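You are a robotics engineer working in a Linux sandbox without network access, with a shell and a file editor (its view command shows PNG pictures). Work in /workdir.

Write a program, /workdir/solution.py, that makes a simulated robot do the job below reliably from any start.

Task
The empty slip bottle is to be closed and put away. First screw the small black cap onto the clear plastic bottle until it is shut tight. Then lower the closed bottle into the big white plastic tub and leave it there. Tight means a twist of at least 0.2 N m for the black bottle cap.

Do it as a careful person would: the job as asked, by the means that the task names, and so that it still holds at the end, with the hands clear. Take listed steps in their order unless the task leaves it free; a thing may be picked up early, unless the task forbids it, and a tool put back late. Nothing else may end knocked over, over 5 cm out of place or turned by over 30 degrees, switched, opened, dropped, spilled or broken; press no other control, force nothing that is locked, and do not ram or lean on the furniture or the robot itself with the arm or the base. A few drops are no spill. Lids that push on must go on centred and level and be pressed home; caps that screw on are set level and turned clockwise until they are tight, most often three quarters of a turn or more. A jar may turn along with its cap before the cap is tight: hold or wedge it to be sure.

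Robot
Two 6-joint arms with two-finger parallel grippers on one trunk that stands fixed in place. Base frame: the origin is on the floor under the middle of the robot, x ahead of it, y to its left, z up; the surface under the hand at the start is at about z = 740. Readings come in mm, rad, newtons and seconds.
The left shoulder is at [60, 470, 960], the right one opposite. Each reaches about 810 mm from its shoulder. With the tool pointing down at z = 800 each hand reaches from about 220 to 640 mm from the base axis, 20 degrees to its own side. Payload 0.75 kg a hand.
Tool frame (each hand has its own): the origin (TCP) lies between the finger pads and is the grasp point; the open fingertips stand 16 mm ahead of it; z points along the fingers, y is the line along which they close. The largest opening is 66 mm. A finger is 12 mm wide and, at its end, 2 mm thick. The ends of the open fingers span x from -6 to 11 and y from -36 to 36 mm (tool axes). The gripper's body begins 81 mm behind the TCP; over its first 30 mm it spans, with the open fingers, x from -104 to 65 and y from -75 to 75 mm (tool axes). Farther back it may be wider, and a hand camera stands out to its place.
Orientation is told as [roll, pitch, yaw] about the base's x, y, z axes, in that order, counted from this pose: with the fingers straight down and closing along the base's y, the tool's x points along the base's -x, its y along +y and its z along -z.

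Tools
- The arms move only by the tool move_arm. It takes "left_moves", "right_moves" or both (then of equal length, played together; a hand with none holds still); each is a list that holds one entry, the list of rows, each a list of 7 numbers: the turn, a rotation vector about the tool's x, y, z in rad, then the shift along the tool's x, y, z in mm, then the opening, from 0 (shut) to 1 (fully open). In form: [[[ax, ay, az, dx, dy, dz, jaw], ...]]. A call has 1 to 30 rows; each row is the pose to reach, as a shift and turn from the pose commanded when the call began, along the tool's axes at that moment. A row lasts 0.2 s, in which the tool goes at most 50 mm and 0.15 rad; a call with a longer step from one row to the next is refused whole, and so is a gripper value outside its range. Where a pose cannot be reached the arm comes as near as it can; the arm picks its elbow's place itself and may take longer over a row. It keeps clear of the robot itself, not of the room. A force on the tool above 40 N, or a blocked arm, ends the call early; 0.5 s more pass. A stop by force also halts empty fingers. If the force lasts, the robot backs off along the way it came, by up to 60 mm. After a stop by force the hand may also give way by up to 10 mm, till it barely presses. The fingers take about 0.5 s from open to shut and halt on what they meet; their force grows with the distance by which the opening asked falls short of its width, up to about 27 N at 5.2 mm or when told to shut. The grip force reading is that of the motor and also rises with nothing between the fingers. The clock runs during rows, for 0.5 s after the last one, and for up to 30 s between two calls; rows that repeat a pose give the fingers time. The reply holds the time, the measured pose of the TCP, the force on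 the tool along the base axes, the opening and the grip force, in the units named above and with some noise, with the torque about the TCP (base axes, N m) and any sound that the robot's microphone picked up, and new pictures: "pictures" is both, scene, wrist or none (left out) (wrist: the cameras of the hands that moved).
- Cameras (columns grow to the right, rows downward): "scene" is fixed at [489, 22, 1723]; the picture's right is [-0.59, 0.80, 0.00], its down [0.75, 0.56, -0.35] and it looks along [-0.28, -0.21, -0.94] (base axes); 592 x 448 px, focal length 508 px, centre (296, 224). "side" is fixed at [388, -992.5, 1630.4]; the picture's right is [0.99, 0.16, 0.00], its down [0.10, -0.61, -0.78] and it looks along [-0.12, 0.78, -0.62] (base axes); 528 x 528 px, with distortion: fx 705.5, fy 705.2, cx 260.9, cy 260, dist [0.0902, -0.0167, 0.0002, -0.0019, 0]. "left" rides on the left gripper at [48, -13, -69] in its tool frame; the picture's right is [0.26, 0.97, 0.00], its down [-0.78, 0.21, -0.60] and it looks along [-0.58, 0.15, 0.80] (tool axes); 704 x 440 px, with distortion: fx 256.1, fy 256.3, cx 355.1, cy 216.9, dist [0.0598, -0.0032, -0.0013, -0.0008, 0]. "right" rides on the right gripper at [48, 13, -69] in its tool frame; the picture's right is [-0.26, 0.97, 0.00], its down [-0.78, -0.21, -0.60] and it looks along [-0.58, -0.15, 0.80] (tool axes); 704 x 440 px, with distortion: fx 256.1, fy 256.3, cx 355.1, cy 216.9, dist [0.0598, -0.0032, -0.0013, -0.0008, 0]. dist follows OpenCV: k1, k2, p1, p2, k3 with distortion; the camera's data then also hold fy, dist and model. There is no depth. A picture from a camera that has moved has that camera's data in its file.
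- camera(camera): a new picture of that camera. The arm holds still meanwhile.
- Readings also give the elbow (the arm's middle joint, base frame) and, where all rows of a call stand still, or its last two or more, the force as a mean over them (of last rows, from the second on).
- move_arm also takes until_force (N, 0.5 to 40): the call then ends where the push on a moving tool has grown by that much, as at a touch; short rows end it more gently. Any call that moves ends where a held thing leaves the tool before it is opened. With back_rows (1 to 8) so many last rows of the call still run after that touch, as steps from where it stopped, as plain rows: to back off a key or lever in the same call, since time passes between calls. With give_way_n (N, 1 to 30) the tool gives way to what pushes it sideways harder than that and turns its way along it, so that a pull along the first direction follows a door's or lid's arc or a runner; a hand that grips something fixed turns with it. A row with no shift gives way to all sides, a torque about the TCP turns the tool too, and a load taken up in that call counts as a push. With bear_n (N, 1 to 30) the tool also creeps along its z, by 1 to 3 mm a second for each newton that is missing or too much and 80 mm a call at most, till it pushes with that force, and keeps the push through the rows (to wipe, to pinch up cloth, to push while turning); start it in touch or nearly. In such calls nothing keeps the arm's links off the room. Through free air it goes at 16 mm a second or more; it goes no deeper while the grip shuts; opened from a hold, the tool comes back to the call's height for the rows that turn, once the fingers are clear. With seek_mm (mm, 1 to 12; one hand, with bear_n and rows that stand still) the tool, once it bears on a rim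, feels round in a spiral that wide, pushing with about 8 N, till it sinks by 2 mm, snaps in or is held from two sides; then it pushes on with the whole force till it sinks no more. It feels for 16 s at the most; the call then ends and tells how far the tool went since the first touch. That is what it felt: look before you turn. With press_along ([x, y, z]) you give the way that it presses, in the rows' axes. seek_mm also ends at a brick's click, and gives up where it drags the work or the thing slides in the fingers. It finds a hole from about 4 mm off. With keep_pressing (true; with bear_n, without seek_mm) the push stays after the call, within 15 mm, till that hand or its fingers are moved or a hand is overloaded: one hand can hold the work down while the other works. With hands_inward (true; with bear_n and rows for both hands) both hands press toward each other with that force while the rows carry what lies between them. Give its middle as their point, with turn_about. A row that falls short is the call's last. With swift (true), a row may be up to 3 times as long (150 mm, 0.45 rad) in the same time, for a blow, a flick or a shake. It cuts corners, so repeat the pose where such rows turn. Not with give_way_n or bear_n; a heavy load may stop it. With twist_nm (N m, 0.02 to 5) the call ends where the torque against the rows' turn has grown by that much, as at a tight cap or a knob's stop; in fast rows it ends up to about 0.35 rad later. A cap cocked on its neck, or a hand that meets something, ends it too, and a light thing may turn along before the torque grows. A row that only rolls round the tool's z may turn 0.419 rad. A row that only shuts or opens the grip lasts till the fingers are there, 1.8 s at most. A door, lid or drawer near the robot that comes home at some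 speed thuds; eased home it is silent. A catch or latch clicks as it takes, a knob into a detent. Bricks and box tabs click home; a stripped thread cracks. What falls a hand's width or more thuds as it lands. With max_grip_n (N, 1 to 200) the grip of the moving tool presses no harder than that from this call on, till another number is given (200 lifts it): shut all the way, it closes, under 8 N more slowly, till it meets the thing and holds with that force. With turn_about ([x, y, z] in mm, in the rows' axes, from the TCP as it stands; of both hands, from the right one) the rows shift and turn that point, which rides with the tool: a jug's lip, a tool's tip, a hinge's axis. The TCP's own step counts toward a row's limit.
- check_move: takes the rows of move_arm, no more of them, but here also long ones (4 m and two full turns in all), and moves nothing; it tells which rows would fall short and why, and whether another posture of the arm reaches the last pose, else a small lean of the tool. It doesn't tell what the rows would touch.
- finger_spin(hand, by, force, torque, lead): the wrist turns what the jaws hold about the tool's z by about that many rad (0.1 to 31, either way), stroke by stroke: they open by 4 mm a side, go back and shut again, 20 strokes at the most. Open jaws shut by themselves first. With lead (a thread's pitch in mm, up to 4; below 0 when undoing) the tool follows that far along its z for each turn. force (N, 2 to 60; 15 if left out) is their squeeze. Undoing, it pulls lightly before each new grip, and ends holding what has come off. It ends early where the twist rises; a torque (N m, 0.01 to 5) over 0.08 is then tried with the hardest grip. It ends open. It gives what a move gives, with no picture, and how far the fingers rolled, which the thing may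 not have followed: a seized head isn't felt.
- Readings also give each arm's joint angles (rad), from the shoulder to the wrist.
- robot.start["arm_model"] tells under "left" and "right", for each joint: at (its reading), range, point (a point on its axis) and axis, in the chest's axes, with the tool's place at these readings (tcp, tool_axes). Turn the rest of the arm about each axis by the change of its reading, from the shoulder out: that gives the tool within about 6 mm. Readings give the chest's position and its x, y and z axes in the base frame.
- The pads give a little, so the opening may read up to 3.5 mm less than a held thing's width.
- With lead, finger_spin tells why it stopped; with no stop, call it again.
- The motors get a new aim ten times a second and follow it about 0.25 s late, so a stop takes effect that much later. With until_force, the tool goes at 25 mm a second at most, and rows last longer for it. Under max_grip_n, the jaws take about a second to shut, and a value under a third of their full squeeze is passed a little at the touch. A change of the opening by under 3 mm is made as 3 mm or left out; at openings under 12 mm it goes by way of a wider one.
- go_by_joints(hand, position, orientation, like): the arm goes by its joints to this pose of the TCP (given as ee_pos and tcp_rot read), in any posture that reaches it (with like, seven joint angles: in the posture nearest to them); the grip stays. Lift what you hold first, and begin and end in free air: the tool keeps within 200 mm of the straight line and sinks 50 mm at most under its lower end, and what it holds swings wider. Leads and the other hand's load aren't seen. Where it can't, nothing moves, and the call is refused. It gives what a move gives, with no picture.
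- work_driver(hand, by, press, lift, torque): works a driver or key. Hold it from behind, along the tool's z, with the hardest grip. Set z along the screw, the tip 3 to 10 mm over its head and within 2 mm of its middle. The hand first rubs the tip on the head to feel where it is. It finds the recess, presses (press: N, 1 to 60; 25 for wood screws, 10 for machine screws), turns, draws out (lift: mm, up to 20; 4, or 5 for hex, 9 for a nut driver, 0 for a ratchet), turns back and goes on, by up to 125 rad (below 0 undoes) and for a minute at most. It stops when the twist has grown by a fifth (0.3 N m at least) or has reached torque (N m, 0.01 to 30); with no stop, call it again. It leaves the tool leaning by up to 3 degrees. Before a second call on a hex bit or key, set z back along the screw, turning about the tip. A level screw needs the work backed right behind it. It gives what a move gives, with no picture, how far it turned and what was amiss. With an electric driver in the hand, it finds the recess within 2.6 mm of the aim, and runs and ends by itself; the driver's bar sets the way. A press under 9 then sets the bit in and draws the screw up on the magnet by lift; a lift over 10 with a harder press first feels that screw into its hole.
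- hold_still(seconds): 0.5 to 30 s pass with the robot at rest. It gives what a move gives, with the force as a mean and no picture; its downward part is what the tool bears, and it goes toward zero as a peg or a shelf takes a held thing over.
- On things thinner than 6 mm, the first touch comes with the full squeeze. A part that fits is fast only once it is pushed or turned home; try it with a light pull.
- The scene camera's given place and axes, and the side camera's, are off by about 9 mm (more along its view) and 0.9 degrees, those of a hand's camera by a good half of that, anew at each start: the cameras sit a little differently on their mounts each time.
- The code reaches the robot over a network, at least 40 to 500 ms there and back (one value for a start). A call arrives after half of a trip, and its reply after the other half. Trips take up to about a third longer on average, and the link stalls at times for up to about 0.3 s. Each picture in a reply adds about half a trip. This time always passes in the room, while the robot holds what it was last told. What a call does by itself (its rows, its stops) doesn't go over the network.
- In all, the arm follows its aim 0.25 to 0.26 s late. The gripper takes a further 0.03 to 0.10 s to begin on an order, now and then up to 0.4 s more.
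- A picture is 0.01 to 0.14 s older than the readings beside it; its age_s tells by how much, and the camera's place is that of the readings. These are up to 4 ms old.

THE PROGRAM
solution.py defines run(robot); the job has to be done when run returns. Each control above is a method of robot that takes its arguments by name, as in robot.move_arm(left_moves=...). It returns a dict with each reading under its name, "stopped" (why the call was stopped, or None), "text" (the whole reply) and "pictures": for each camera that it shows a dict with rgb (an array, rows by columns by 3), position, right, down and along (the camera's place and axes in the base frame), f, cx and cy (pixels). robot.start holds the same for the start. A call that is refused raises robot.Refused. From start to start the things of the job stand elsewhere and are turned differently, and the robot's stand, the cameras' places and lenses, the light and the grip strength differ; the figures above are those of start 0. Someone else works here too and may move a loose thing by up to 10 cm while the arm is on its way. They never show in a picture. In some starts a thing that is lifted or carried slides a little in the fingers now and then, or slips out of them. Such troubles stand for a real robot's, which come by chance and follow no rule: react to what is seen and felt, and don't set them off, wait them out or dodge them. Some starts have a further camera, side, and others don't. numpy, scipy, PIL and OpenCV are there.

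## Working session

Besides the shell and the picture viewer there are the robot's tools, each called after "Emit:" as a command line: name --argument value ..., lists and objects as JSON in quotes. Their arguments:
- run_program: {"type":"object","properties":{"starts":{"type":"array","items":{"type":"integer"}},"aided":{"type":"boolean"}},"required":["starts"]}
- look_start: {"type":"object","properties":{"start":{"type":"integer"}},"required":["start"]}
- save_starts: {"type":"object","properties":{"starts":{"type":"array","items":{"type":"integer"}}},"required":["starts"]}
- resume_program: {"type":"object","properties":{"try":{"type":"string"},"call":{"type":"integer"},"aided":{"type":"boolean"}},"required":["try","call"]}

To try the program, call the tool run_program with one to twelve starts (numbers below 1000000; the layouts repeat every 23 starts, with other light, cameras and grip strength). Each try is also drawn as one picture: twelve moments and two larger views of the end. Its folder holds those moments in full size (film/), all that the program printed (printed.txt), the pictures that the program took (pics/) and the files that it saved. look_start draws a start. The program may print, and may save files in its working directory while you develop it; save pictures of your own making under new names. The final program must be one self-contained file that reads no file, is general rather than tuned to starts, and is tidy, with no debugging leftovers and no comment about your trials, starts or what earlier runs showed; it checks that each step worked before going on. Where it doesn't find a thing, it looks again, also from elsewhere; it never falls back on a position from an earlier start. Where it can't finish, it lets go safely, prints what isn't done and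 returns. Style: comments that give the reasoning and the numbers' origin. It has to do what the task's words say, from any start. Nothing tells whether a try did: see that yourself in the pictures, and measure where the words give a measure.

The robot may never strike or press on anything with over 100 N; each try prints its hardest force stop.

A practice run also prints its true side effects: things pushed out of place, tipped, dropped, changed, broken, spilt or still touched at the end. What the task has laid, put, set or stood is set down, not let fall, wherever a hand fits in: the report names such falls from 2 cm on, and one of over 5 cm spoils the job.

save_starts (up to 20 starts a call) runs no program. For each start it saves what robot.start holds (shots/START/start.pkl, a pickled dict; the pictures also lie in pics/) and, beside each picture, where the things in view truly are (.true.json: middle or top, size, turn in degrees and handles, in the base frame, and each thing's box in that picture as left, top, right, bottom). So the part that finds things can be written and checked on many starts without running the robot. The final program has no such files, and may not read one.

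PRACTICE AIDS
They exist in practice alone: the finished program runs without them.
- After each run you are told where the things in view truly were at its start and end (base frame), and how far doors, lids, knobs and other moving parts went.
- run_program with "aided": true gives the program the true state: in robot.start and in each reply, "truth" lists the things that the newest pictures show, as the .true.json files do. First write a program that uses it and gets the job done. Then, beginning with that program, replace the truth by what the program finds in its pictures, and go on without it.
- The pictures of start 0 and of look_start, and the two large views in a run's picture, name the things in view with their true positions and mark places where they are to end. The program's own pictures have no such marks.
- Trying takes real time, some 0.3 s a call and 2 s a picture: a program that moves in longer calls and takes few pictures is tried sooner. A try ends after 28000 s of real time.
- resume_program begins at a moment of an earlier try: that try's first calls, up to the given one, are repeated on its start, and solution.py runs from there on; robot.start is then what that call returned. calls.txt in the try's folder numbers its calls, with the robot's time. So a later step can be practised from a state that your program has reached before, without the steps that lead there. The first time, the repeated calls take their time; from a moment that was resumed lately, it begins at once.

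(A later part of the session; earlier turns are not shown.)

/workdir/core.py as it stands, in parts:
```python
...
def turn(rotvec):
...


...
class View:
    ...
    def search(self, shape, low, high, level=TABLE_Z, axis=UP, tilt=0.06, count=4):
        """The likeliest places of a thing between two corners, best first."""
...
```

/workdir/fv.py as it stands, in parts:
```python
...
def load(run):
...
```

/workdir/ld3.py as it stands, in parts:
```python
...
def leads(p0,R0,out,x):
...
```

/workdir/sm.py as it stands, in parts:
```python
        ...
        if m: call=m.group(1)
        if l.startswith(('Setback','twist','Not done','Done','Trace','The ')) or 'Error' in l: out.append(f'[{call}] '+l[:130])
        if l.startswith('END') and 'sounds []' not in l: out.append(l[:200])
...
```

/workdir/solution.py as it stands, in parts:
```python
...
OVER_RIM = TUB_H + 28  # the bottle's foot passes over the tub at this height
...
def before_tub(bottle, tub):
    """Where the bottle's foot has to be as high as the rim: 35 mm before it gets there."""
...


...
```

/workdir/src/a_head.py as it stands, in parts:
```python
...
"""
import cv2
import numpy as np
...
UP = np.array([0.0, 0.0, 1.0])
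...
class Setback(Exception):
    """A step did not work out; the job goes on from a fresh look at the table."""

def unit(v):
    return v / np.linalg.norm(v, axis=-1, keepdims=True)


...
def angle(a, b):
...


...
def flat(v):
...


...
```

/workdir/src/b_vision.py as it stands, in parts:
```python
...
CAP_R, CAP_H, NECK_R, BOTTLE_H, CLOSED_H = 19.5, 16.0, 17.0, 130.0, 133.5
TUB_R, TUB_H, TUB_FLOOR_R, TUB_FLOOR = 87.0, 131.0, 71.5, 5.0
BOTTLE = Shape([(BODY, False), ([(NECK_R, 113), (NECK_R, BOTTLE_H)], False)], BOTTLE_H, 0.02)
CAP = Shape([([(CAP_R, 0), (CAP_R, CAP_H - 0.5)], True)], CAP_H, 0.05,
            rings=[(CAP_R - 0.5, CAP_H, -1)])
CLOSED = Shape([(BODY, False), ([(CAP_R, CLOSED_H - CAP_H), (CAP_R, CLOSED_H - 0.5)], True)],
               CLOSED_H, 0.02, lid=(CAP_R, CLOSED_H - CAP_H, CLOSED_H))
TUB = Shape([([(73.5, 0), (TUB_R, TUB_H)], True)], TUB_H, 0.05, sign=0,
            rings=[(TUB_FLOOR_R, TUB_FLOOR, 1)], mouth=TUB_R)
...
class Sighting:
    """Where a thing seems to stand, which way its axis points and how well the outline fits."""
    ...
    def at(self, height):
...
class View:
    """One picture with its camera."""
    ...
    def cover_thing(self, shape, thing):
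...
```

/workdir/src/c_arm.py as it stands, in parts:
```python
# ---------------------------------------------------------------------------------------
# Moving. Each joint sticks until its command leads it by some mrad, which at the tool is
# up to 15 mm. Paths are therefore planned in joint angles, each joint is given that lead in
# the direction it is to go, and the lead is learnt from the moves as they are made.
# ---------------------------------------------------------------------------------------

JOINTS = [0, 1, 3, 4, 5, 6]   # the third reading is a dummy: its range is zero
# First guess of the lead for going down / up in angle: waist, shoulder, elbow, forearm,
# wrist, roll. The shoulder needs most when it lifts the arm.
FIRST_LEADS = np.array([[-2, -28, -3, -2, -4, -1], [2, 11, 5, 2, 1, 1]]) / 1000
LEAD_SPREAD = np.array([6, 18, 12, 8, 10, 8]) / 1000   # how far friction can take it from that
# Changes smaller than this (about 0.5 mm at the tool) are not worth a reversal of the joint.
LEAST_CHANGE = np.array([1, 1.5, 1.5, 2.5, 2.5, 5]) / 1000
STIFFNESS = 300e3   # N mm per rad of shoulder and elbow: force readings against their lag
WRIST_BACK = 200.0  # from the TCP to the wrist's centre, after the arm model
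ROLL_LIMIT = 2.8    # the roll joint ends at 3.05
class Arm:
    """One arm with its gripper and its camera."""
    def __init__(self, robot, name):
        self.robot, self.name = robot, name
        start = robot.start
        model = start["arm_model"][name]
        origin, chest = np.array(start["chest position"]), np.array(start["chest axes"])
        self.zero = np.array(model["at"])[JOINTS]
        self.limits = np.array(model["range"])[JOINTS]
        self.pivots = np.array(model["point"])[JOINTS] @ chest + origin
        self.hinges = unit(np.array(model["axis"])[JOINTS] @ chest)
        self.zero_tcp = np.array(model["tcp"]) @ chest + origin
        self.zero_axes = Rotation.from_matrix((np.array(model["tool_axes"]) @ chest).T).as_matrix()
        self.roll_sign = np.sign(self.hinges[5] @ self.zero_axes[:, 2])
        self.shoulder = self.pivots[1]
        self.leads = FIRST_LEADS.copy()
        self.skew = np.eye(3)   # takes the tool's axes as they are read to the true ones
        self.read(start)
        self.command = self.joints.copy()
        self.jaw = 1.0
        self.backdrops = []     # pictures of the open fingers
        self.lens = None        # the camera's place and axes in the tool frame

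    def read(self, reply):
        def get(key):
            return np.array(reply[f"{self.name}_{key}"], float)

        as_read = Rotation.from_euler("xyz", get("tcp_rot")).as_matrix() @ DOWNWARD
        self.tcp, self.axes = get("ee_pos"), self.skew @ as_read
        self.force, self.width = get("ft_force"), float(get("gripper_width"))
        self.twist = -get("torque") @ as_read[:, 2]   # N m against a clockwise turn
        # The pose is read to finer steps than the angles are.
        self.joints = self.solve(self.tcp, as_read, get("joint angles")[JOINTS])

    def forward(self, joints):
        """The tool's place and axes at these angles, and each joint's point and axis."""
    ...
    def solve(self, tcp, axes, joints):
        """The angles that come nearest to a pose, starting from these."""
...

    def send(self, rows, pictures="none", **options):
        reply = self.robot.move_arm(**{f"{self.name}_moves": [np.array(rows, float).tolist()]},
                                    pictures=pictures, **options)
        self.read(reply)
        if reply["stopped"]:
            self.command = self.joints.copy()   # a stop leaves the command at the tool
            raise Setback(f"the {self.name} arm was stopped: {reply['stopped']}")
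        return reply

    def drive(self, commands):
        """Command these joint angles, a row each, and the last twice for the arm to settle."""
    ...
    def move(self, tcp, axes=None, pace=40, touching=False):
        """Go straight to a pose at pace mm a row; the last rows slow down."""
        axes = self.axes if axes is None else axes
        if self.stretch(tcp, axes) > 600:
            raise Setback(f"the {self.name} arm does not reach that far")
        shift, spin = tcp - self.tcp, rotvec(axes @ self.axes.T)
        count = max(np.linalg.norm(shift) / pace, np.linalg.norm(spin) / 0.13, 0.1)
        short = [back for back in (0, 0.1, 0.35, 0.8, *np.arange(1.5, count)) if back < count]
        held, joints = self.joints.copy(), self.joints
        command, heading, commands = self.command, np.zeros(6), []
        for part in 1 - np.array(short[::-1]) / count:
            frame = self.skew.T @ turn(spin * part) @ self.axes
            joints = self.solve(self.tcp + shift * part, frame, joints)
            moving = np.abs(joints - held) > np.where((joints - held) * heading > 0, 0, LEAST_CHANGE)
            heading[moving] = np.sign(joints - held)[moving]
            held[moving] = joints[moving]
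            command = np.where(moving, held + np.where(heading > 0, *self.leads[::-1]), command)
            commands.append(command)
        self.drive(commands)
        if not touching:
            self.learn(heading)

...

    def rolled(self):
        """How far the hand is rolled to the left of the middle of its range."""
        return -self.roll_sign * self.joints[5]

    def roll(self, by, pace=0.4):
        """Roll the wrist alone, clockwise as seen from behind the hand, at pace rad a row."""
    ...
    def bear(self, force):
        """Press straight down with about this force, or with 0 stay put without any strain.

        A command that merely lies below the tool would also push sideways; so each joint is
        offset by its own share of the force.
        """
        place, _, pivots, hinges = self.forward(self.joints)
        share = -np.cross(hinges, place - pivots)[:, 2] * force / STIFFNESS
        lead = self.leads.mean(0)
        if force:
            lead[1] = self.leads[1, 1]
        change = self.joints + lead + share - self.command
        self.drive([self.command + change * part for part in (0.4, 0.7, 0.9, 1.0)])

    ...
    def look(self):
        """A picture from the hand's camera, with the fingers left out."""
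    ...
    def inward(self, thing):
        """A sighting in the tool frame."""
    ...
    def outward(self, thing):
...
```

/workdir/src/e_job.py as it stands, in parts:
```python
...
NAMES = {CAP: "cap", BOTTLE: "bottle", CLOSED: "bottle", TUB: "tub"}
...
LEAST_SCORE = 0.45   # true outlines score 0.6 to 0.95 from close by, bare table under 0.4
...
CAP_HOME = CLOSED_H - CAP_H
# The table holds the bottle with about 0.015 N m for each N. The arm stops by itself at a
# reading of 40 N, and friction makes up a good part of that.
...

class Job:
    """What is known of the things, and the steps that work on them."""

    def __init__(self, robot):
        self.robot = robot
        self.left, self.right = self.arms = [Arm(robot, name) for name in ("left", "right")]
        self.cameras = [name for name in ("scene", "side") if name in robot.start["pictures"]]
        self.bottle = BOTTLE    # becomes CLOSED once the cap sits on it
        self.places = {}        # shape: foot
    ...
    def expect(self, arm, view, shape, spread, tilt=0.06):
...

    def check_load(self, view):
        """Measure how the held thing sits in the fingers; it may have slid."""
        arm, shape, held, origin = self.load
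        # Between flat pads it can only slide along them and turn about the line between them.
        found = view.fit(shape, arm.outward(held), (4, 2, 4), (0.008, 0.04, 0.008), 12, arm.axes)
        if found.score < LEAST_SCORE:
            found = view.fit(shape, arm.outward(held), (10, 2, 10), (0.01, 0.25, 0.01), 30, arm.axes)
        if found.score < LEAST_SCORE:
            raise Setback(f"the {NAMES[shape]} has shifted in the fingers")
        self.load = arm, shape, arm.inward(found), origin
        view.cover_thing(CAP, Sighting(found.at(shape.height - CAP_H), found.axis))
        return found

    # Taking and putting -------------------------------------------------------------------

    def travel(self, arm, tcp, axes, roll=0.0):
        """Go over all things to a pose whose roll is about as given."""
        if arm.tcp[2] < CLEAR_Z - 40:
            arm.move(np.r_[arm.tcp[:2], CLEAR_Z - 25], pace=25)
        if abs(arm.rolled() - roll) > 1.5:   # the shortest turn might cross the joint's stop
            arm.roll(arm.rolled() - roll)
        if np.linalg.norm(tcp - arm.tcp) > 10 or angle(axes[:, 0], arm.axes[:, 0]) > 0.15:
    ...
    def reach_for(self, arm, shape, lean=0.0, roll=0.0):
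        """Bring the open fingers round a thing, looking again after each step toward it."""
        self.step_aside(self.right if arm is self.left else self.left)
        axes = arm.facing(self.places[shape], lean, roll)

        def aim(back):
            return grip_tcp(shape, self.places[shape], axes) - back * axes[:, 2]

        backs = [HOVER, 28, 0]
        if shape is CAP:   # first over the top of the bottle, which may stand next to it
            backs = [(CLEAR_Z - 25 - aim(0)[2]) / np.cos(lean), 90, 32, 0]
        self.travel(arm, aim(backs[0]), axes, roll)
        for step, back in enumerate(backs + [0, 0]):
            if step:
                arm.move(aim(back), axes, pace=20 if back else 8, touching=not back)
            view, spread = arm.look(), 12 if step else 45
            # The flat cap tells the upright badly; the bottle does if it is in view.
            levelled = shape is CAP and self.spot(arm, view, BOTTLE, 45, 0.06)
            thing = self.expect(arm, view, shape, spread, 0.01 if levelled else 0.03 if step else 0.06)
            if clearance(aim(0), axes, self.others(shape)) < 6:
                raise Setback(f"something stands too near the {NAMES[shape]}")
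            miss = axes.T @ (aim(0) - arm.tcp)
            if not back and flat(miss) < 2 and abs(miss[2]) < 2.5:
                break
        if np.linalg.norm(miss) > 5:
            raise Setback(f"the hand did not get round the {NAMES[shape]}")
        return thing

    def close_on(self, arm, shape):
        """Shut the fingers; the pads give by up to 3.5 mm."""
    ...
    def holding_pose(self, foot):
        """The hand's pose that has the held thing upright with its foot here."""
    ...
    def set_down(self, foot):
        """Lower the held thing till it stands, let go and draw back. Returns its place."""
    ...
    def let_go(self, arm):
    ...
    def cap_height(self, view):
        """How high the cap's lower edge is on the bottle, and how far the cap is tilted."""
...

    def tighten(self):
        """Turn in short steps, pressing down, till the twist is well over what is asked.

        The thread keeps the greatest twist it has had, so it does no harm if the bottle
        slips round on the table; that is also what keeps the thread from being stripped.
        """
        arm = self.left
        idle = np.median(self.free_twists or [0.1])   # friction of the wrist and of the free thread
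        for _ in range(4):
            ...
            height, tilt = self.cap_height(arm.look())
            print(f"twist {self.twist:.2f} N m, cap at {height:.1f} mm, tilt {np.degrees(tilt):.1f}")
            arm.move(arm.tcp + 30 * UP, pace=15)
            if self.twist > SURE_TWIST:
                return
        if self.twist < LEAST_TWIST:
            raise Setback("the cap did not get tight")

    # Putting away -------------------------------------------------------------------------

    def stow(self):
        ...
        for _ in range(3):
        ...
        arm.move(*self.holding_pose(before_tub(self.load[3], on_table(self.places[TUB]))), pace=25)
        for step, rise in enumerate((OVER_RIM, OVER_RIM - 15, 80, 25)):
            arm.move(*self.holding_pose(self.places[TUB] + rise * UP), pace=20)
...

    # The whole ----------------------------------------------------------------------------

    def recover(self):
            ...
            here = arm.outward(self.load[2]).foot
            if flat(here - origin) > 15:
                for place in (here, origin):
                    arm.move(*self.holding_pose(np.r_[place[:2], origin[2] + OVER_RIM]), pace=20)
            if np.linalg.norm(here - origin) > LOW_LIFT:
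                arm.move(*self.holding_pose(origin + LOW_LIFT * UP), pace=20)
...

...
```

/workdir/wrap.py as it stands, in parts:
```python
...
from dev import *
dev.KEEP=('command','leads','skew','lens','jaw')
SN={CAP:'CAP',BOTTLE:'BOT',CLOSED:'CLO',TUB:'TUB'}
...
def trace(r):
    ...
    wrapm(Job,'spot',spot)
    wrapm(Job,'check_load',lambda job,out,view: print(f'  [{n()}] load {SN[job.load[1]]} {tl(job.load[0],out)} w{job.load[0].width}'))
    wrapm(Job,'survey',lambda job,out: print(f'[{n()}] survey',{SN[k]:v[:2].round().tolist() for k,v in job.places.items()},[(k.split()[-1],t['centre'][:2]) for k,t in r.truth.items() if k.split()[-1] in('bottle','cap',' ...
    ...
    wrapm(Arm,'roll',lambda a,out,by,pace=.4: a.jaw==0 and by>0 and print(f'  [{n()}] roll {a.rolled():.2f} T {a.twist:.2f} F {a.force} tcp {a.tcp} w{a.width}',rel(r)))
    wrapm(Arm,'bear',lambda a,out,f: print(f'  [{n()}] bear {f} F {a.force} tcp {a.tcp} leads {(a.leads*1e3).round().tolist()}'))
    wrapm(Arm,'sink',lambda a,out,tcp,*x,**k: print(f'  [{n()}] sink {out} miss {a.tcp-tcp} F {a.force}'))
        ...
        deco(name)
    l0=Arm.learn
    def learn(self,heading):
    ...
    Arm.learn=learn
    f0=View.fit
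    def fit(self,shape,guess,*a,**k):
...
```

```bash
cd /workdir; cp -r src old/src_014; python3 - <<'E'
import re
p='src/c_arm.py'; s=open(p).read()
a=s.index('# Moving.'); b=s.index('# Changes smaller')
s=s[:a]+'''# Moving. Each joint sticks until its command leads it by some mrad, which at the tool is
# up to 15 mm. Paths are therefore planned in joint angles, and each joint is given that
# lead in the direction it is to go.
# ---------------------------------------------------------------------------------------

JOINTS = [0, 1, 3, 4, 5, 6]   # the third reading is a dummy: its range is zero
# The lead of waist, shoulder, elbow, forearm, wrist and roll, fitted to commanded against
# measured angles: friction without load, and for each m of the hand's lever about the joint,
# further friction and the sag under its weight.
FRICTION = np.array([2.3, 5.0, 3.3, 1.9, 3.2, 2.7]) / 1000
LOAD_FRICTION = np.array([0, 33.5, 9.7, 0, 0, 0]) / 1000
SAG = np.array([0, 51.0, 24.0, 0, 0, 0]) / 1000
'''+s[b:]
s=s.replace('''        self.leads = FIRST_LEADS.copy()
''','')
s=s.replace('''        self.command = self.joints.copy()
        self.jaw = 1.0
''','''        self.lose_command()
        self.jaw = 1.0
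''')
s=s.replace('''            self.command = self.joints.copy()   # a stop leaves the command at the tool
''','''            self.lose_command()
''')
s=s.replace('''    def send(self, rows''','''    def lead(self, joints, heading):
        """How far the command is ahead of joints that go this way (-1, 1, or 0 for at ease)."""
        place, frame, pivots, hinges = self.forward(joints)
        lever = -np.cross(hinges, place - 120 * frame[:, 2] - pivots)[:, 2] / 1000
        return heading * (FRICTION + LOAD_FRICTION * lever) - SAG * lever

    def lose_command(self):
        """Rows count from the commanded pose, which is not told. At the start and after a stop
        it is one that leaves the arm at ease."""
        self.command = self.joints + self.lead(self.joints, 0)
        self.checks = np.zeros(6)

    def send(self, rows''')
a=s.index('        held, joints = self.joints.copy()'); b=s.index('    def rolled')
s=s[:a]+'''        start, held, joints = self.joints, self.joints.copy(), self.joints
        command, heading, commands = self.command, np.zeros(6), []
        for part in 1 - np.array(short[::-1]) / count:
            frame = self.skew.T @ turn(spin * part) @ self.axes
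            joints = self.solve(self.tcp + shift * part, frame, joints)
            change = joints - held
            moving = np.abs(change) > np.where(change * heading > 0, 0, LEAST_CHANGE)
            heading[moving] = np.sign(change[moving])
            held[moving] = joints[moving]
            command = np.where(moving, held + self.lead(joints, heading), command)
            commands.append(command)
        self.drive(commands)
        # A joint that has slid freely, and not so fast as to overshoot, shows where its command
        # is. Each such check scatters by about 1 mm at the tool, so a running mean is kept.
        slid = (self.joints - start) * heading
        telling = (slid > 0.004) & (slid < 0.3) & (not touching)
        self.checks += telling
        error = np.clip(self.command - self.joints - self.lead(self.joints, heading), -0.02, 0.02)
        self.command = self.command - telling * error / np.minimum(self.checks + 1, 8)

'''+s[b:]
a=s.index('        lead = self.leads.mean(0)'); b=s.index('        self.drive([self.command + change')
s=s[:a]+'''        lead = self.lead(self.joints, np.eye(6)[1] * np.sign(force))   # the shoulder goes down
        change = (self.joints + lead + share - self.command) * [1, 1, 1, 1, 1, 0]
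'''+s[b:]
open(p,'w').write(s)
E
OMP_NUM_THREADS=1 python3 fv.py z1.5 014_start10 145 147 149 151; grep -n "set_down\|TUB\|CLO" runs/014_start{0,1,2}/printed.txt | cut -c1-150 | tail -32
```

```text
runs/014_start2/printed.txt:71:  [74] l spot CLO [491.1 186.3 738.8] tool [ -0.8   1.3 165. ] tilt [-0.  -0.1] s0.86/1.00 skew [ 3.5 -3.4] tcp [489.9 
runs/014_start2/printed.txt:72:  [76] l spot CLO [491.1 186.7 739.3] tool [ -0.   -1.2 137.9] tilt [ 0.1 -0.1] s0.85/1.00 skew [ 3.5 -3.3] tcp [491.9 
runs/014_start2/printed.txt:74:  [79] load CLO tool [ -0.1  -1.1 137.4] tilt [ 0.6 -0. ] s0.87/0.81 w38.1
runs/014_start2/printed.txt:75:  [81] load CLO tool [  0.1   0.2 137.5] tilt [-0.  0.] s0.77/0.81 w38.1
runs/014_start2/printed.txt:76:[81] t=147.2 set_down [[411.0, 68.0, 739.26]] {}
runs/014_start2/printed.txt:80:  [86] l spot CLO [415.3  66.9 740.5] tool [  5.3  -0.6 183.3] tilt [0.2 1.9] s0.84/1.00 skew [ 2.7 -4.1] tcp [414.9  6
runs/014_start2/printed.txt:81:[86] t=155.7 put_aside ['CLO'] {}
runs/014_start2/printed.txt:82:[86] t=155.7 take ['left', 'CLO', 0.0, 0] {}
runs/014_start2/printed.txt:83:[86] t=155.7 reach_for ['left', 'CLO', 0.0, 0] {}
runs/014_start2/printed.txt:84:  [88] l spot CLO [415.   67.  740.3] tool [ -0.3   0.2 202.3] tilt [-0.1 -0.1] s0.88/1.00 skew [ 2.6 -4.1] tcp [415.2 
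runs/014_start2/printed.txt:85:  [90] l spot CLO [415.   66.4 740.4] tool [ -1.1   0.1 164. ] tilt [-0.  0.] s0.84/1.00 skew [ 2.7 -4. ] tcp [414.2  6
runs/014_start2/printed.txt:86:  [92] l spot CLO [415.3  66.4 740.5] tool [ -0.5   0.2 138.3] tilt [-0.  -0.5] s0.78/1.00 skew [ 2.6 -4.1] tcp [415.7 
runs/014_start2/printed.txt:88:  [95] load CLO tool [ -0.5   0.2 138.2] tilt [-0.1 -0.4] s0.80/0.80 w38.5
runs/014_start2/printed.txt:89:  [97] load CLO tool [ -0.5   0.3 138.1] tilt [-0.1 -0.4] s0.80/0.81 w38.5
runs/014_start2/printed.txt:90:[97] t=173.5 set_down [[399.0, 44.0, 740.46]] {}
runs/014_start2/printed.txt:94:  [102] l spot CLO [400.   42.4 741. ] tool [ -0.4  -0.9 181.6] tilt [ 0.  -0.4] s0.85/1.00 skew [ 2.5 -4.1] tcp [401.1
runs/014_start2/printed.txt:95:[102] t=181.7 take ['right', 'CLO', 0.44, 0] {}
runs/014_start2/printed.txt:96:[102] t=181.7 reach_for ['right', 'CLO', 0.44, 0] {}
runs/014_start2/printed.txt:98:  [105] r spot CLO [405.  32. 732.] tool [ 65.9 -14.8 191.8] tilt [ 0.4 25.5] s0.90/0.75 skew [ 1.6 -0.8] tcp [379.3  1
runs/014_start2/printed.txt:100:  [107] r spot CLO [404.4  32.9 732.9] tool [ 51.5  -7.3 151.5] tilt [ 0.  24.3] s0.79/0.83 skew [ 2.1 -0.9] tcp [388.
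runs/014_start2/printed.txt:102:  [109] r spot CLO [403.9  33.5 732.9] tool [ 53.5  -1.2 124.5] tilt [-0.1 24.1] s0.76/0.79 skew [ 2.1 -0.9] tcp [400.
runs/014_start2/printed.txt:104:  [113] load CLO tool [ 53.5  -0.5 124.7] tilt [ 0.2 24.2] s0.76/0.65 w38.5
runs/014_start2/printed.txt:105:  [116] load CLO tool [ 50.2  -0.4 127.9] tilt [ 0. 23.] s0.74/0.67 w38.5
runs/014_start2/printed.txt:106:  [116] r spot TUB [ 397.2 -128.3  732.5] tool [126.1  -3.2 272.5] tilt [-0.1 24.5] s0.65/0.37 skew [ 2.5 -1.3] tcp [ 
runs/014_start2/printed.txt:107:  [118] load CLO tool [ 49.6  -0.9 128.2] tilt [ 0.3 22.8] s0.76/0.68 w38.5
runs/014_start2/printed.txt:108:  [118] r spot TUB [ 393.  -132.3  732.9] tool [107.7  -0.1 261.4] tilt [ 0. 22.] s0.62/0.44 skew [ 1.4 -0.2] tcp [ 39
runs/014_start2/printed.txt:109:  [120] load CLO tool [ 48.7  -1.2 128.9] tilt [ 0.3 22.4] s0.64/0.68 w38.5
runs/014_start2/printed.txt:110:  [120] r spot TUB [ 392.6 -134.6  732.2] tool [ 81.6  -1.5 205.3] tilt [-0.3 21.7] s0.54/0.44 skew [-0.1  0.2] tcp [ 
runs/014_start2/printed.txt:111:  [122] load CLO tool [ 51.2  -1.6 129.5] tilt [ 0.4 23.7] s0.76/0.68 w38.5
runs/014_start2/printed.txt:112:  [122] r spot TUB [ 397.4 -128.6  733.2] tool [ 59.3  -1.8 151.8] tilt [ 0.  25.3] s0.47/0.53 skew [ 1.6 -2.1] tcp [ 
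runs/014_start2/printed.txt:113:[122] t=222.4 set_down [[397.38, -128.59, 738.19]] {}
runs/014_start2/printed.txt:117:  [128] r spot CLO [ 397.5 -125.   728. ] tool [ 54.3  -4.  181.6] tilt [ 2.  23.4] s0.58/0.80 skew [1.3 0.8] tcp [ 38
```

View /workdir/v/t.png

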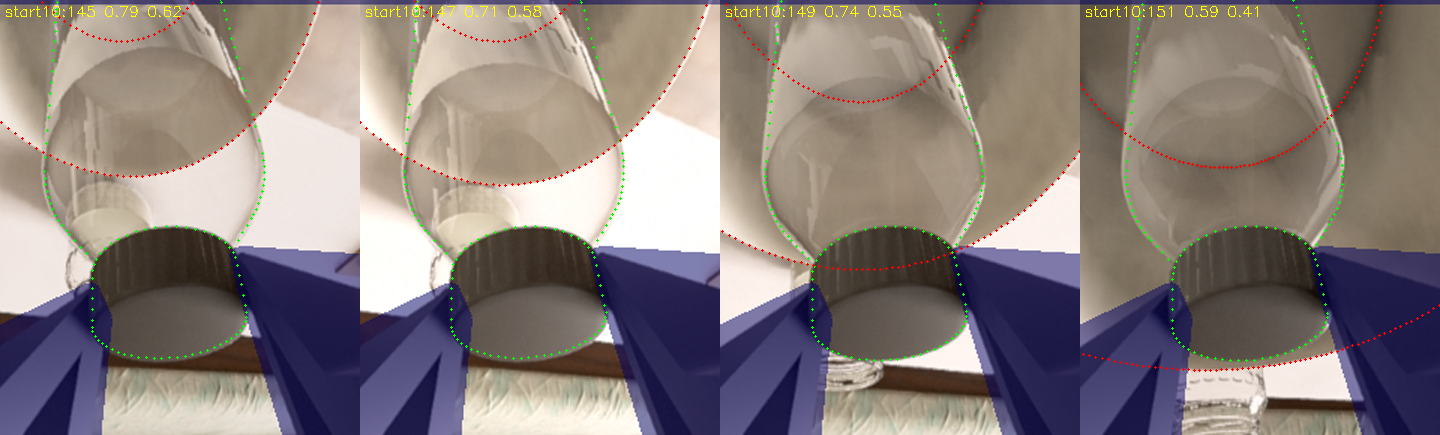

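```bash
cd /workdir; python3 - <<'E'
import glob,re,numpy as np
for d in sorted(glob.glob('runs/014_start*')):
    cur=None; out=[]
    for l in open(d+'/printed.txt'):
        m=re.search(r'grip l 0 -> \S+ (\S+)N',l)
        if m: g=m.group(1)
        m=re.search(r'bear (\S+) F',l)
        if m: cur=[float(m.group(1)),[],[]]; out.append(cur)
        m=re.search(r'roll \S+ T (\S+) F \[\s*(\S+)\s+(\S+)\s+(\S+)\s*\] tcp \[\s*(\S+)\s+(\S+)\s+(\S+)',l)
        if m and cur: cur[1].append(float(m.group(4).rstrip(']'))); cur[2].append(float(m.group(1)))
    print(d[9:],g,' '.join(f'{p:.0f}>{np.mean(f):.0f}({np.mean(t):.2f})' for p,f,t in out if f))
E
OMP_NUM_THREADS=1 python3 pool.py 014
```

```text
start0 27.2 12>13(0.03) 25>19(0.13) 29>25(0.31) 33>28(0.31) 34>30(0.28) 35>28(0.32)
start1 33.2 12>12(0.03) 25>23(0.13) 29>31(0.35)
start10 32.4 12>12(0.07) 25>23(0.19) 29>26(0.33) 32>30(0.44)
start12 31.0 12>12(0.03) 25>24(0.08) 29>30(0.31) 28>30(0.35)
start13 24.1 12>13(0.10) 25>22(0.18) 29>24(0.33) 25>24(0.33) 29>24(0.27) 25>24(0.36) 29>23(0.29) 25>23(0.38) 29>27(0.40)
start2 32.9 12>13(0.03) 25>22(0.03) 29>28(0.30) 30>31(0.32)
start4 24.6 12>11(0.05) 25>27(0.03) 27>26(0.19) 30>27(0.29) 32>24(0.25) 25>26(0.30)
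start5 27.7 12>13(0.06) 25>24(0.16) 29>28(0.33) 30>25(0.28) 34>30(0.32) 25>23(0.37) 29>28(0.39)
start6 33.4 12>11(0.03) 25>20(0.07) 29>27(0.30) 31>28(0.27) 32>31(0.28) 32>29(0.32) 25>24(0.30) 29>26(0.28) 32>29(0.29) 32>28(0.30) 35>30(0.33)
start7 29.1 12>13(0.07) 25>24(0.16) 29>29(0.34) 29>29(0.35) 29>25(0.31) 33>29(0.32) 35>31(0.33) 25>25(0.32) 29>28(0.35) 30>28(0.36)
start8 33.4 12>12(0.04) 25>21(0.13) 29>29(0.30)
start9 33.1 12>12(0.08) 25>22(0.13) 29>26(0.17) 25>23(0.33) 29>27(0.38)
014_start0 total 352.0 idle 0.033 grip 26 plateau n 12 T 0.272 Fz 27.6 ratio 0.0115 first stroke 313.0 Fmax 31
014_start1 total 354.0 idle 0.043 grip 33 plateau n 3 T 0.310 Fz 30.8 ratio 0.0115 first stroke 312.0 Fmax 37
014_start10 total 352.0 idle 0.073 grip 33 plateau n 6 T 0.315 Fz 28.3 ratio 0.0127 first stroke 317.0 Fmax 38
014_start12 total 354.0 idle 0.020 grip 31 plateau n 6 T 0.311 Fz 30.0 ratio 0.0119 first stroke 311.0 Fmax 36
014_start13 total 349.0 idle 0.103 grip 24 plateau n 20 T 0.238 Fz 24.0 ratio 0.0118 first stroke 314.0 Fmax 31
014_start2 total 359.0 idle 0.022 grip 33 plateau n 2 T 0.283 Fz 32.0 ratio 0.0102 first stroke 307.0 Fmax 34
014_start4 total 349.0 idle 0.038 grip 25 plateau n 10 T 0.246 Fz 25.6 ratio 0.0113 first stroke 288.0 Fmax 33
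014_start5 total 352.0 idle 0.055 grip 27 plateau n 15 T 0.284 Fz 26.6 ratio 0.0124 first stroke 308.0 Fmax 35
014_start6 total 353.0 idle 0.029 grip 31 plateau n 27 T 0.270 Fz 28.1 ratio 0.0112 first stroke 311.0 Fmax 36
014_start7 total 353.0 idle 0.069 grip 29 plateau n 24 T 0.266 Fz 28.1 ratio 0.0111 first stroke 315.0 Fmax 34
014_start8 total 354.0 idle 0.037 grip 33 plateau n 3 T 0.268 Fz 28.7 ratio 0.0109 first stroke 314.0 Fmax 37
014_start9 total 351.0 idle 0.075 grip 33 plateau n 5 T 0.290 Fz 26.0 ratio 0.0129 first stroke 275.0 Fmax 33
```

View /workdir/v/t.png

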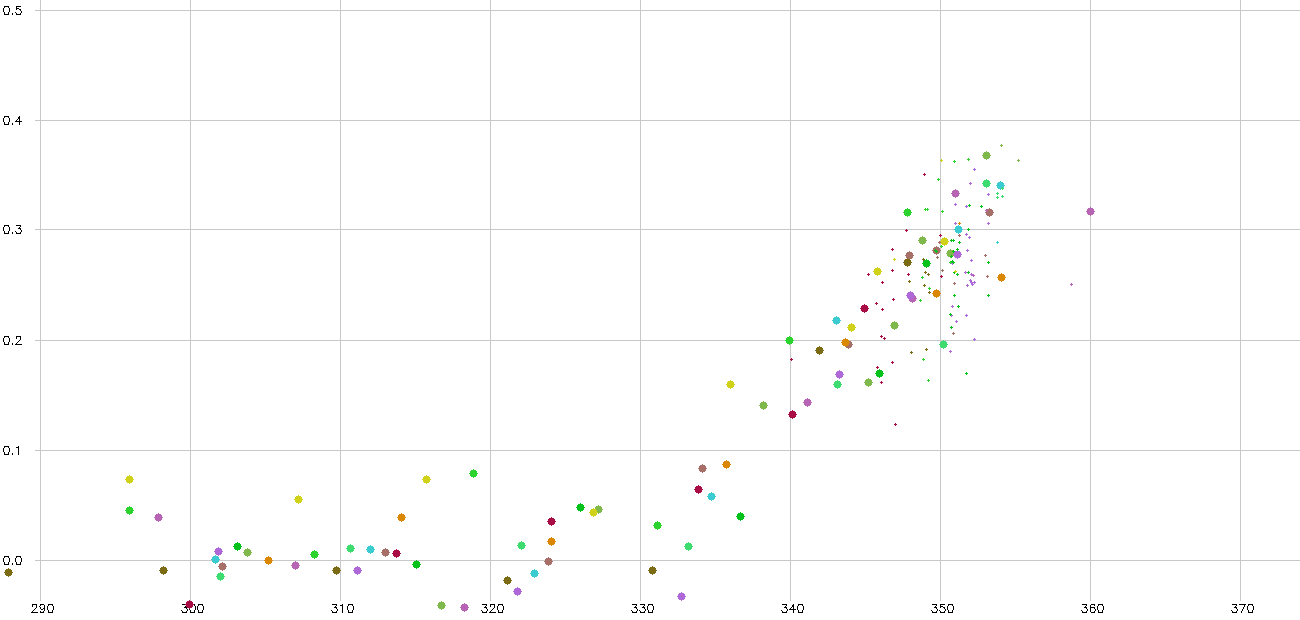

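```bash
cd /workdir; python3 - <<'E'
p='src/a_head.py'; s=open(p).read()
s=s.replace('''

def unit(v):''','''

class Halt(Setback):
    """The robot has ended a move by itself."""


def unit(v):''')
open(p,'w').write(s)
p='src/b_vision.py'; s=open(p).read()
s=s.replace("131.0, 71.5, 5.0","131.0, 71.5, 4.0")
open(p,'w').write(s)
p='src/c_arm.py'; s=open(p).read()
s=s.replace('''raise Setback(f"the {self.name} arm was stopped''','''raise Halt(f"the {self.name} arm was stopped''')
s=s.replace('''        self.force, self.width = get("ft_force"), float(get("gripper_width"))
''','''        self.force, self.width = get("ft_force"), float(get("gripper_width"))
        self.squeeze = float(get("grip_force"))
''')
open(p,'w').write(s)
p='src/e_job.py'; s=open(p).read()
a=s.index('# The table holds the bottle'); b=s.index('class Job')
s=s[:a]+'''# The table holds the bottle with about 0.012 N m for each N of pressure. The arm stops by
# itself at a reading of 40 N, of which the joints' friction can make up 10.
RUN_FORCE, TIGHTEN_FORCE = 12.0, 28.0
# 0.2 N m is asked for. The mean of six readings is good to 0.015 N m.
SURE_TWIST, LEAST_TWIST = 0.28, 0.21


'''+s[b:]
a=s.index('    def tighten(self)'); b=s.index('    # Putting away')
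s=s[:a]+'''    def wring(self):
        """One slow stroke in short steps, pressing down, with the twist read at each."""
        arm = self.left
        idle = np.median(self.free_twists or [0.1])   # friction of the wrist and of the free thread
        aim = min(TIGHTEN_FORCE, arm.squeeze)         # any more, and the pads slide down the cap
        height, press, twists, pushes = arm.tcp[2], aim, [], []
        # Fingers that slid 10 mm down would rub on the bottle and spoil the measurement.
        while (self.twist < SURE_TWIST and arm.rolled() > 0.2 - ROLL_LIMIT
               and arm.tcp[2] > height - 7):
            if len(twists) % 9 == 0:
                press += np.clip(aim - np.mean(pushes[-9:]), -3, 3) if pushes else 0
                arm.bear(press)
            arm.roll(0.2, pace=0.1)
            twists.append(arm.twist - idle)
            pushes.append(arm.force[2])
            self.twist = max(self.twist, sum(twists[-6:]) / 6)

    def tighten(self):
        """Turn the cap till the twist is well over what is asked.

        The thread keeps the greatest twist it has had, so it does no harm if the bottle
        slips round on the table; that is also what keeps the thread from being stripped.
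        """
        arm = self.left
        for enough in (0.25, 0.23, 0.22, LEAST_TWIST):
            bottle = self.reach_for(arm, CLOSED, roll=ROLL_LIMIT)
            self.close_on(arm, CLOSED)
            self.load = arm, CLOSED, arm.inward(bottle), bottle.foot
            with suppress(Halt):   # a stop by force only ends this stroke
                self.wring()
            self.let_go(arm)
            height, tilt = self.cap_height(arm.look())
            print(f"twist {self.twist:.2f} N m, cap at {height:.1f} mm, tilt {np.degrees(tilt):.1f}")
            arm.move(arm.tcp + 30 * UP, pace=15)
            if self.twist > enough:
                return
        raise Setback("the cap did not get tight")

'''+s[b:]
a=s.index('        for step, rise in enumerate((OVER_RIM'); b=s.index('    # The whole')
s=s[:a]+'''        for rise, spread in ((OVER_RIM, 60), (OVER_RIM - 15, 15)):
            arm.move(*self.holding_pose(self.places[TUB] + rise * UP), pace=20)
            view = arm.look()
            self.check_load(view, by_cap=True)
            self.expect(arm, view, TUB, spread, 0.02)
        floor = self.places[TUB] + TUB_FLOOR * UP
        self.load = *self.load[:3], floor
        arm.move(*self.holding_pose(floor + 20 * UP), pace=20)
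        self.check_load(arm.look(), by_cap=True)
        self.set_down(floor)
        self.stowed = True
        cap = arm.look().fit(CAP, Sighting(self.places[CLOSED] + CAP_HOME * UP, UP), (8, 8, 5), 0.04)
        print(f"final cap {cap.score:.2f} {cap.foot - floor} {np.degrees(angle(cap.axis, UP)):.1f}")
        if cap.score < LEAST_SCORE:
            raise Setback("the bottle does not stand where it was let go")

'''+s[b:]
a=s.index('    def check_load'); b=s.index('    # Taking and putting')
s=s[:a]+'''    def check_load(self, view, by_cap=False):
        """Measure how the held thing sits in the fingers; it may have slid.

        Against the white tub the clear bottle has no outline to speak of, but its cap has.
        """
        arm, shape, held, origin = self.load
        seen, rise = (CAP, CAP_HOME) if by_cap else (shape, 0)
        guess = arm.outward(Sighting(held.at(rise), held.axis))
        # Between flat pads it can only slide along them and turn about the line between them.
        found = view.fit(seen, guess, (4, 2, 4), (0.008, 0.04, 0.008), 12, arm.axes)
        if found.score < LEAST_SCORE:
            found = view.fit(seen, guess, (10, 2, 10), (0.01, 0.25, 0.01), 30, arm.axes)
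        if found.score < LEAST_SCORE:
            raise Setback(f"the {NAMES[shape]} has shifted in the fingers")
        found.foot = found.at(-rise)
        self.load = arm, shape, arm.inward(found), origin
        view.cover_thing(CAP, Sighting(found.at(shape.height - CAP_H), found.axis))
        return found

'''+s[b:]
s=s.replace('''            if not back and flat(miss) < 2 and abs(miss[2]) < 2.5:
                break
        if np.linalg.norm(miss) > 5:''','''            if not back and (np.abs(miss) < (2, 2, 2.5)).all():
                break
        if (np.abs(miss) > (4.5, 6, 4.5)).any():   # along y the closing fingers centre it''')
s=s.replace('''            if flat(here - origin) > 15:
                for place in (here, origin):
                    arm.move(*self.holding_pose(np.r_[place[:2], origin[2] + OVER_RIM]), pace=20)
''','''            if flat(here - origin) > 15 and shape is CAP:
                for place in (here, origin):
                    arm.move(*self.holding_pose(np.r_[place[:2], origin[2] + OVER_RIM]), pace=20)
            elif flat(here - origin) > 15 and here[2] > origin[2] + 60:
                arm.move(*self.holding_pose(before_tub(origin, self.places[TUB])), pace=20)
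''')
open(p,'w').write(s)
p='src/a_head.py'; s=open(p).read()
s=s.replace('import cv2','from contextlib import suppress\n\nimport cv2')
open(p,'w').write(s)
p='wrap.py'; s=open(p).read()
s=s.replace("('command','leads','skew','lens','jaw')","('command','checks','skew','lens','jaw')")
s=s.replace(" leads {(a.leads*1e3).round().tolist()}","")
a=s.index("    l0=Arm.learn"); b=s.index("    f0=View.fit")
s=s[:a]+'''    m0=Arm.move
    def move(self,tcp,axes=None,pace=40,touching=False):
        t0=self.tcp; m0(self,tcp,axes,pace,touching); LEARN.append((n(),self.name,touching,tcp-t0,self.tcp-tcp,self.checks.copy()))
    Arm.move=move
'''+s[b:]
s=s.replace("lambda job,out,view: print","lambda job,out,view,**k: print")
open(p,'w').write(s)
p='sm.py'; s=open(p).read()
s=s.replace("'Trace',","'Trace','final',")
open(p,'w').write(s)
E
python3 build.py wrap.py; python3 -c "import ast;ast.parse(open('solution.py').read())"
```

```text
(no output)
```

Emit:
run_program --starts '[10,11,14,15,16,17,19,20,21,22,23,24]' --aided true

```text
start 10: the program ran to its end; ended at 205 s after 111 calls; force stops 0; side effects: none; picture: runs/015_start10/film.png
truly, at the start (base frame, mm): slip bottle middle [484.0, 96.0, 804.0], turned -75.0 degrees; reclaim tub middle [491.0, -126.0, 805.0], turned -3.0 degrees; black bottle cap middle [360.0, 190.0, 747.0], turned -90.0 degrees; wire scoring tool middle [473.0, 309.0, 746.0], turned -86.0 degrees
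truly, at the end (base frame, mm): slip bottle middle [492.0, -120.0, 809.0], turned -165.0 degrees; reclaim tub middle [491.0, -126.0, 805.0], turned -3.0 degrees; wire scoring tool middle [473.0, 309.0, 746.0], turned -86.0 degrees; slip brush middle [468.0, 520.0, 746.0], turned -93.0 degrees; wooden spoon middle [512.0, 450.0, 747.0], turned -89.0 degrees; black bottle cap middle [491.0, -120.0, 869.0], turned -66.0 degrees

start 11: the program ran to its end; ended at 176 s after 95 calls; force stops 0; side effects: none; picture: runs/015_start11/film.png
truly, at the start (base frame, mm): slip bottle middle [288.0, 7.0, 804.0], turned -59.0 degrees; reclaim tub middle [453.0, -212.0, 805.0], turned -125.0 degrees; black bottle cap middle [360.0, 140.0, 747.0], turned -90.0 degrees; wire scoring tool middle [473.0, 259.0, 746.0], turned -86.0 degrees; wooden spoon middle [512.0, 400.0, 747.0], turned -89.0 degrees
truly, at the end (base frame, mm): slip bottle middle [450.0, -210.0, 808.0], turned -138.0 degrees; reclaim tub middle [453.0, -212.0, 805.0], turned -125.0 degrees; black bottle cap middle [450.0, -210.0, 869.0], turned -31.0 degrees; slip brush middle [468.0, 470.0, 746.0], turned -93.0 degrees; wire scoring tool middle [473.0, 259.0, 746.0], turned -86.0 degrees; wooden spoon middle [512.0, 400.0, 747.0], turned -89.0 degrees

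start 14: the program ran to its end; ended at 214 s after 115 calls; force stops 0; side effects: none; picture: runs/015_start14/film.png
truly, at the start (base frame, mm): slip bottle middle [266.0, 109.0, 804.0], turned 164.0 degrees; reclaim tub middle [419.0, -183.0, 805.0], turned -77.0 degrees; black bottle cap middle [310.0, 190.0, 747.0], turned -90.0 degrees; wire scoring tool middle [423.0, 309.0, 746.0], turned -86.0 degrees
truly, at the end (base frame, mm): slip bottle middle [418.0, -184.0, 808.0], turned -9.0 degrees; reclaim tub middle [419.0, -183.0, 805.0], turned -77.0 degrees; black bottle cap middle [418.0, -184.0, 869.0], turned -140.0 degrees; wire scoring tool middle [423.0, 309.0, 746.0], turned -86.0 degrees; wooden spoon middle [462.0, 450.0, 747.0], turned -89.0 degrees

start 15: the program ran to its end; ended at 203 s after 110 calls; force stops 0; side effects: none; picture: runs/015_start15/film.png
truly, at the start (base frame, mm): slip bottle middle [414.0, -69.0, 804.0], turned -157.0 degrees; reclaim tub middle [362.0, -314.0, 805.0], turned -98.0 degrees; black bottle cap middle [410.0, 90.0, 747.0], turned -90.0 degrees; wire scoring tool middle [523.0, 209.0, 746.0], turned -86.0 degrees
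truly, at the end (base frame, mm): slip bottle middle [362.0, -318.0, 808.0], turned 102.0 degrees; reclaim tub middle [362.0, -314.0, 805.0], turned -98.0 degrees; black bottle cap middle [362.0, -318.0, 869.0], turned -32.0 degrees; slip brush middle [518.0, 420.0, 746.0], turned -93.0 degrees

start 16: the program ran to its end; ended at 228 s after 110 calls; force stops 0; side effects: none; picture: runs/015_start16/film.png
truly, at the start (base frame, mm): slip bottle middle [352.0, -24.0, 804.0], turned -86.0 degrees; reclaim tub middle [524.0, -160.0, 805.0], turned 172.0 degrees; black bottle cap middle [360.0, 140.0, 747.0], turned -90.0 degrees; wire scoring tool middle [473.0, 259.0, 746.0], turned -86.0 degrees; wooden spoon middle [512.0, 400.0, 747.0], turned -89.0 degrees
truly, at the end (base frame, mm): slip bottle middle [520.0, -158.0, 809.0], turned -177.0 degrees; reclaim tub middle [524.0, -160.0, 805.0], turned 172.0 degrees; slip brush middle [468.0, 470.0, 746.0], turned -93.0 degrees; wooden spoon middle [512.0, 400.0, 747.0], turned -89.0 degrees; wire scoring tool middle [473.0, 259.0, 746.0], turned -86.0 degrees; black bottle cap middle [520.0, -158.0, 869.0], turned 4.0 degrees

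start 17: the program ran to its end; ended at 274 s after 144 calls; force stops 0; side effects: none; picture: runs/015_start17/film.png
truly, at the start (base frame, mm): slip bottle middle [425.0, -44.0, 804.0], turned 15.0 degrees; reclaim tub middle [486.0, -288.0, 805.0], turned 98.0 degrees; black bottle cap middle [310.0, 90.0, 747.0], turned -90.0 degrees; wire scoring tool middle [423.0, 209.0, 746.0], turned -86.0 degrees
truly, at the end (base frame, mm): slip bottle middle [485.0, -290.0, 809.0], turned 61.0 degrees; reclaim tub middle [486.0, -288.0, 805.0], turned 98.0 degrees; black bottle cap middle [484.0, -290.0, 869.0], turned 72.0 degrees; slip brush middle [418.0, 420.0, 746.0], turned -93.0 degrees; wooden spoon middle [462.0, 350.0, 747.0], turned -89.0 degrees; wire scoring tool middle [423.0, 209.0, 746.0], turned -86.0 degrees; black engobe brush middle [418.0, 650.0, 746.0], turned -88.0 degrees

start 19: the program ran to its end; ended at 204 s after 116 calls; force stops 0; side effects: none; picture: runs/015_start19/film.png
truly, at the start (base frame, mm): slip bottle middle [494.0, 100.0, 804.0], turned -122.0 degrees; reclaim tub middle [303.0, -110.0, 805.0], turned 137.0 degrees; black bottle cap middle [360.0, 190.0, 747.0], turned -90.0 degrees
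truly, at the end (base frame, mm): slip bottle middle [311.0, -110.0, 808.0], turned 180.0 degrees; reclaim tub middle [303.0, -110.0, 805.0], turned 137.0 degrees; black bottle cap middle [311.0, -110.0, 869.0], turned -21.0 degrees; slip brush middle [468.0, 520.0, 746.0], turned -93.0 degrees; wire scoring tool middle [473.0, 309.0, 746.0], turned -86.0 degrees; wooden spoon middle [512.0, 450.0, 747.0], turned -89.0 degrees

start 20: the program ran to its end; ended at 243 s after 141 calls; force stops 0; side effects: none; picture: runs/015_start20/film.png
truly, at the start (base frame, mm): slip bottle middle [321.0, 29.0, 804.0], turned -65.0 degrees; reclaim tub middle [370.0, -149.0, 805.0], turned -22.0 degrees; black bottle cap middle [360.0, 140.0, 747.0], turned -90.0 degrees; wire scoring tool middle [473.0, 259.0, 746.0], turned -86.0 degrees
truly, at the end (base frame, mm): slip bottle middle [368.0, -147.0, 808.0], turned -121.0 degrees; reclaim tub middle [370.0, -149.0, 805.0], turned -22.0 degrees; black bottle cap middle [368.0, -147.0, 869.0], turned 125.0 degrees; slip brush middle [468.0, 470.0, 746.0], turned -93.0 degrees; wooden spoon middle [512.0, 400.0, 747.0], turned -89.0 degrees; wire scoring tool middle [473.0, 259.0, 746.0], turned -86.0 degrees

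start 21: the program ran to its end; ended at 247 s after 137 calls; force stops 0; side effects: none; picture: runs/015_start21/film.png
truly, at the start (base frame, mm): slip bottle middle [440.0, 135.0, 804.0], turned 100.0 degrees; reclaim tub middle [448.0, -145.0, 805.0], turned -115.0 degrees; black bottle cap middle [310.0, 190.0, 747.0], turned -90.0 degrees; wire scoring tool middle [423.0, 309.0, 746.0], turned -86.0 degrees; wooden spoon middle [462.0, 450.0, 747.0], turned -89.0 degrees; large clay slab middle [578.0, 355.0, 756.0], turned -85.0 degrees
truly, at the end (base frame, mm): slip bottle middle [447.0, -140.0, 809.0], turned 40.0 degrees; reclaim tub middle [448.0, -145.0, 805.0], turned -115.0 degrees; wire scoring tool middle [423.0, 309.0, 746.0], turned -86.0 degrees; slip brush middle [418.0, 520.0, 746.0], turned -93.0 degrees; wooden spoon middle [462.0, 450.0, 747.0], turned -89.0 degrees; black bottle cap middle [447.0, -140.0, 869.0], turned 60.0 degrees

start 22: the program ran to its end; ended at 180 s after 100 calls; force stops 0; side effects: none; picture: runs/015_start22/film.png
truly, at the start (base frame, mm): slip bottle middle [265.0, 40.0, 804.0], turned 145.0 degrees; reclaim tub middle [444.0, -191.0, 805.0], turned -166.0 degrees; black bottle cap middle [360.0, 140.0, 747.0], turned -90.0 degrees; wire scoring tool middle [473.0, 259.0, 746.0], turned -86.0 degrees; wooden spoon middle [512.0, 400.0, 747.0], turned -89.0 degrees
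truly, at the end (base frame, mm): slip bottle middle [447.0, -190.0, 808.0], turned 48.0 degrees; reclaim tub middle [444.0, -191.0, 805.0], turned -166.0 degrees; black bottle cap middle [447.0, -190.0, 869.0], turned -96.0 degrees; slip brush middle [468.0, 470.0, 746.0], turned -93.0 degrees; wire scoring tool middle [473.0, 259.0, 746.0], turned -86.0 degrees; wooden spoon middle [512.0, 400.0, 747.0], turned -89.0 degrees

start 23: the program ran to its end; ended at 267 s after 127 calls; force stops 1, the hardest at 40 N; side effects: none; picture: runs/015_start23/film.png
truly, at the start (base frame, mm): slip bottle middle [438.0, 55.0, 804.0], turned 14.0 degrees; reclaim tub middle [302.0, -250.0, 805.0], turned -82.0 degrees; black bottle cap middle [360.0, 140.0, 747.0], turned -90.0 degrees; wire scoring tool middle [473.0, 259.0, 746.0], turned -86.0 degrees
truly, at the end (base frame, mm): slip bottle middle [303.0, -247.0, 808.0], turned -117.0 degrees; reclaim tub middle [302.0, -250.0, 805.0], turned -82.0 degrees; black bottle cap middle [303.0, -247.0, 869.0], turned -99.0 degrees; wire scoring tool middle [473.0, 259.0, 746.0], turned -86.0 degrees; wooden spoon middle [512.0, 400.0, 747.0], turned -89.0 degrees

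start 24: the program ran to its end; ended at 317 s after 175 calls; force stops 0; side effects: none; picture: runs/015_start24/film.png
truly, at the start (base frame, mm): slip bottle middle [284.0, 92.0, 804.0], turned 25.0 degrees; reclaim tub middle [326.0, -181.0, 805.0], turned -173.0 degrees; black bottle cap middle [360.0, 140.0, 747.0], turned -90.0 degrees; wire scoring tool middle [473.0, 259.0, 746.0], turned -86.0 degrees
truly, at the end (base frame, mm): slip bottle middle [324.0, -174.0, 808.0], turned 128.0 degrees; reclaim tub middle [326.0, -181.0, 805.0], turned -173.0 degrees; black bottle cap middle [324.0, -174.0, 869.0], turned 154.0 degrees; wire scoring tool middle [473.0, 259.0, 746.0], turned -86.0 degrees
```

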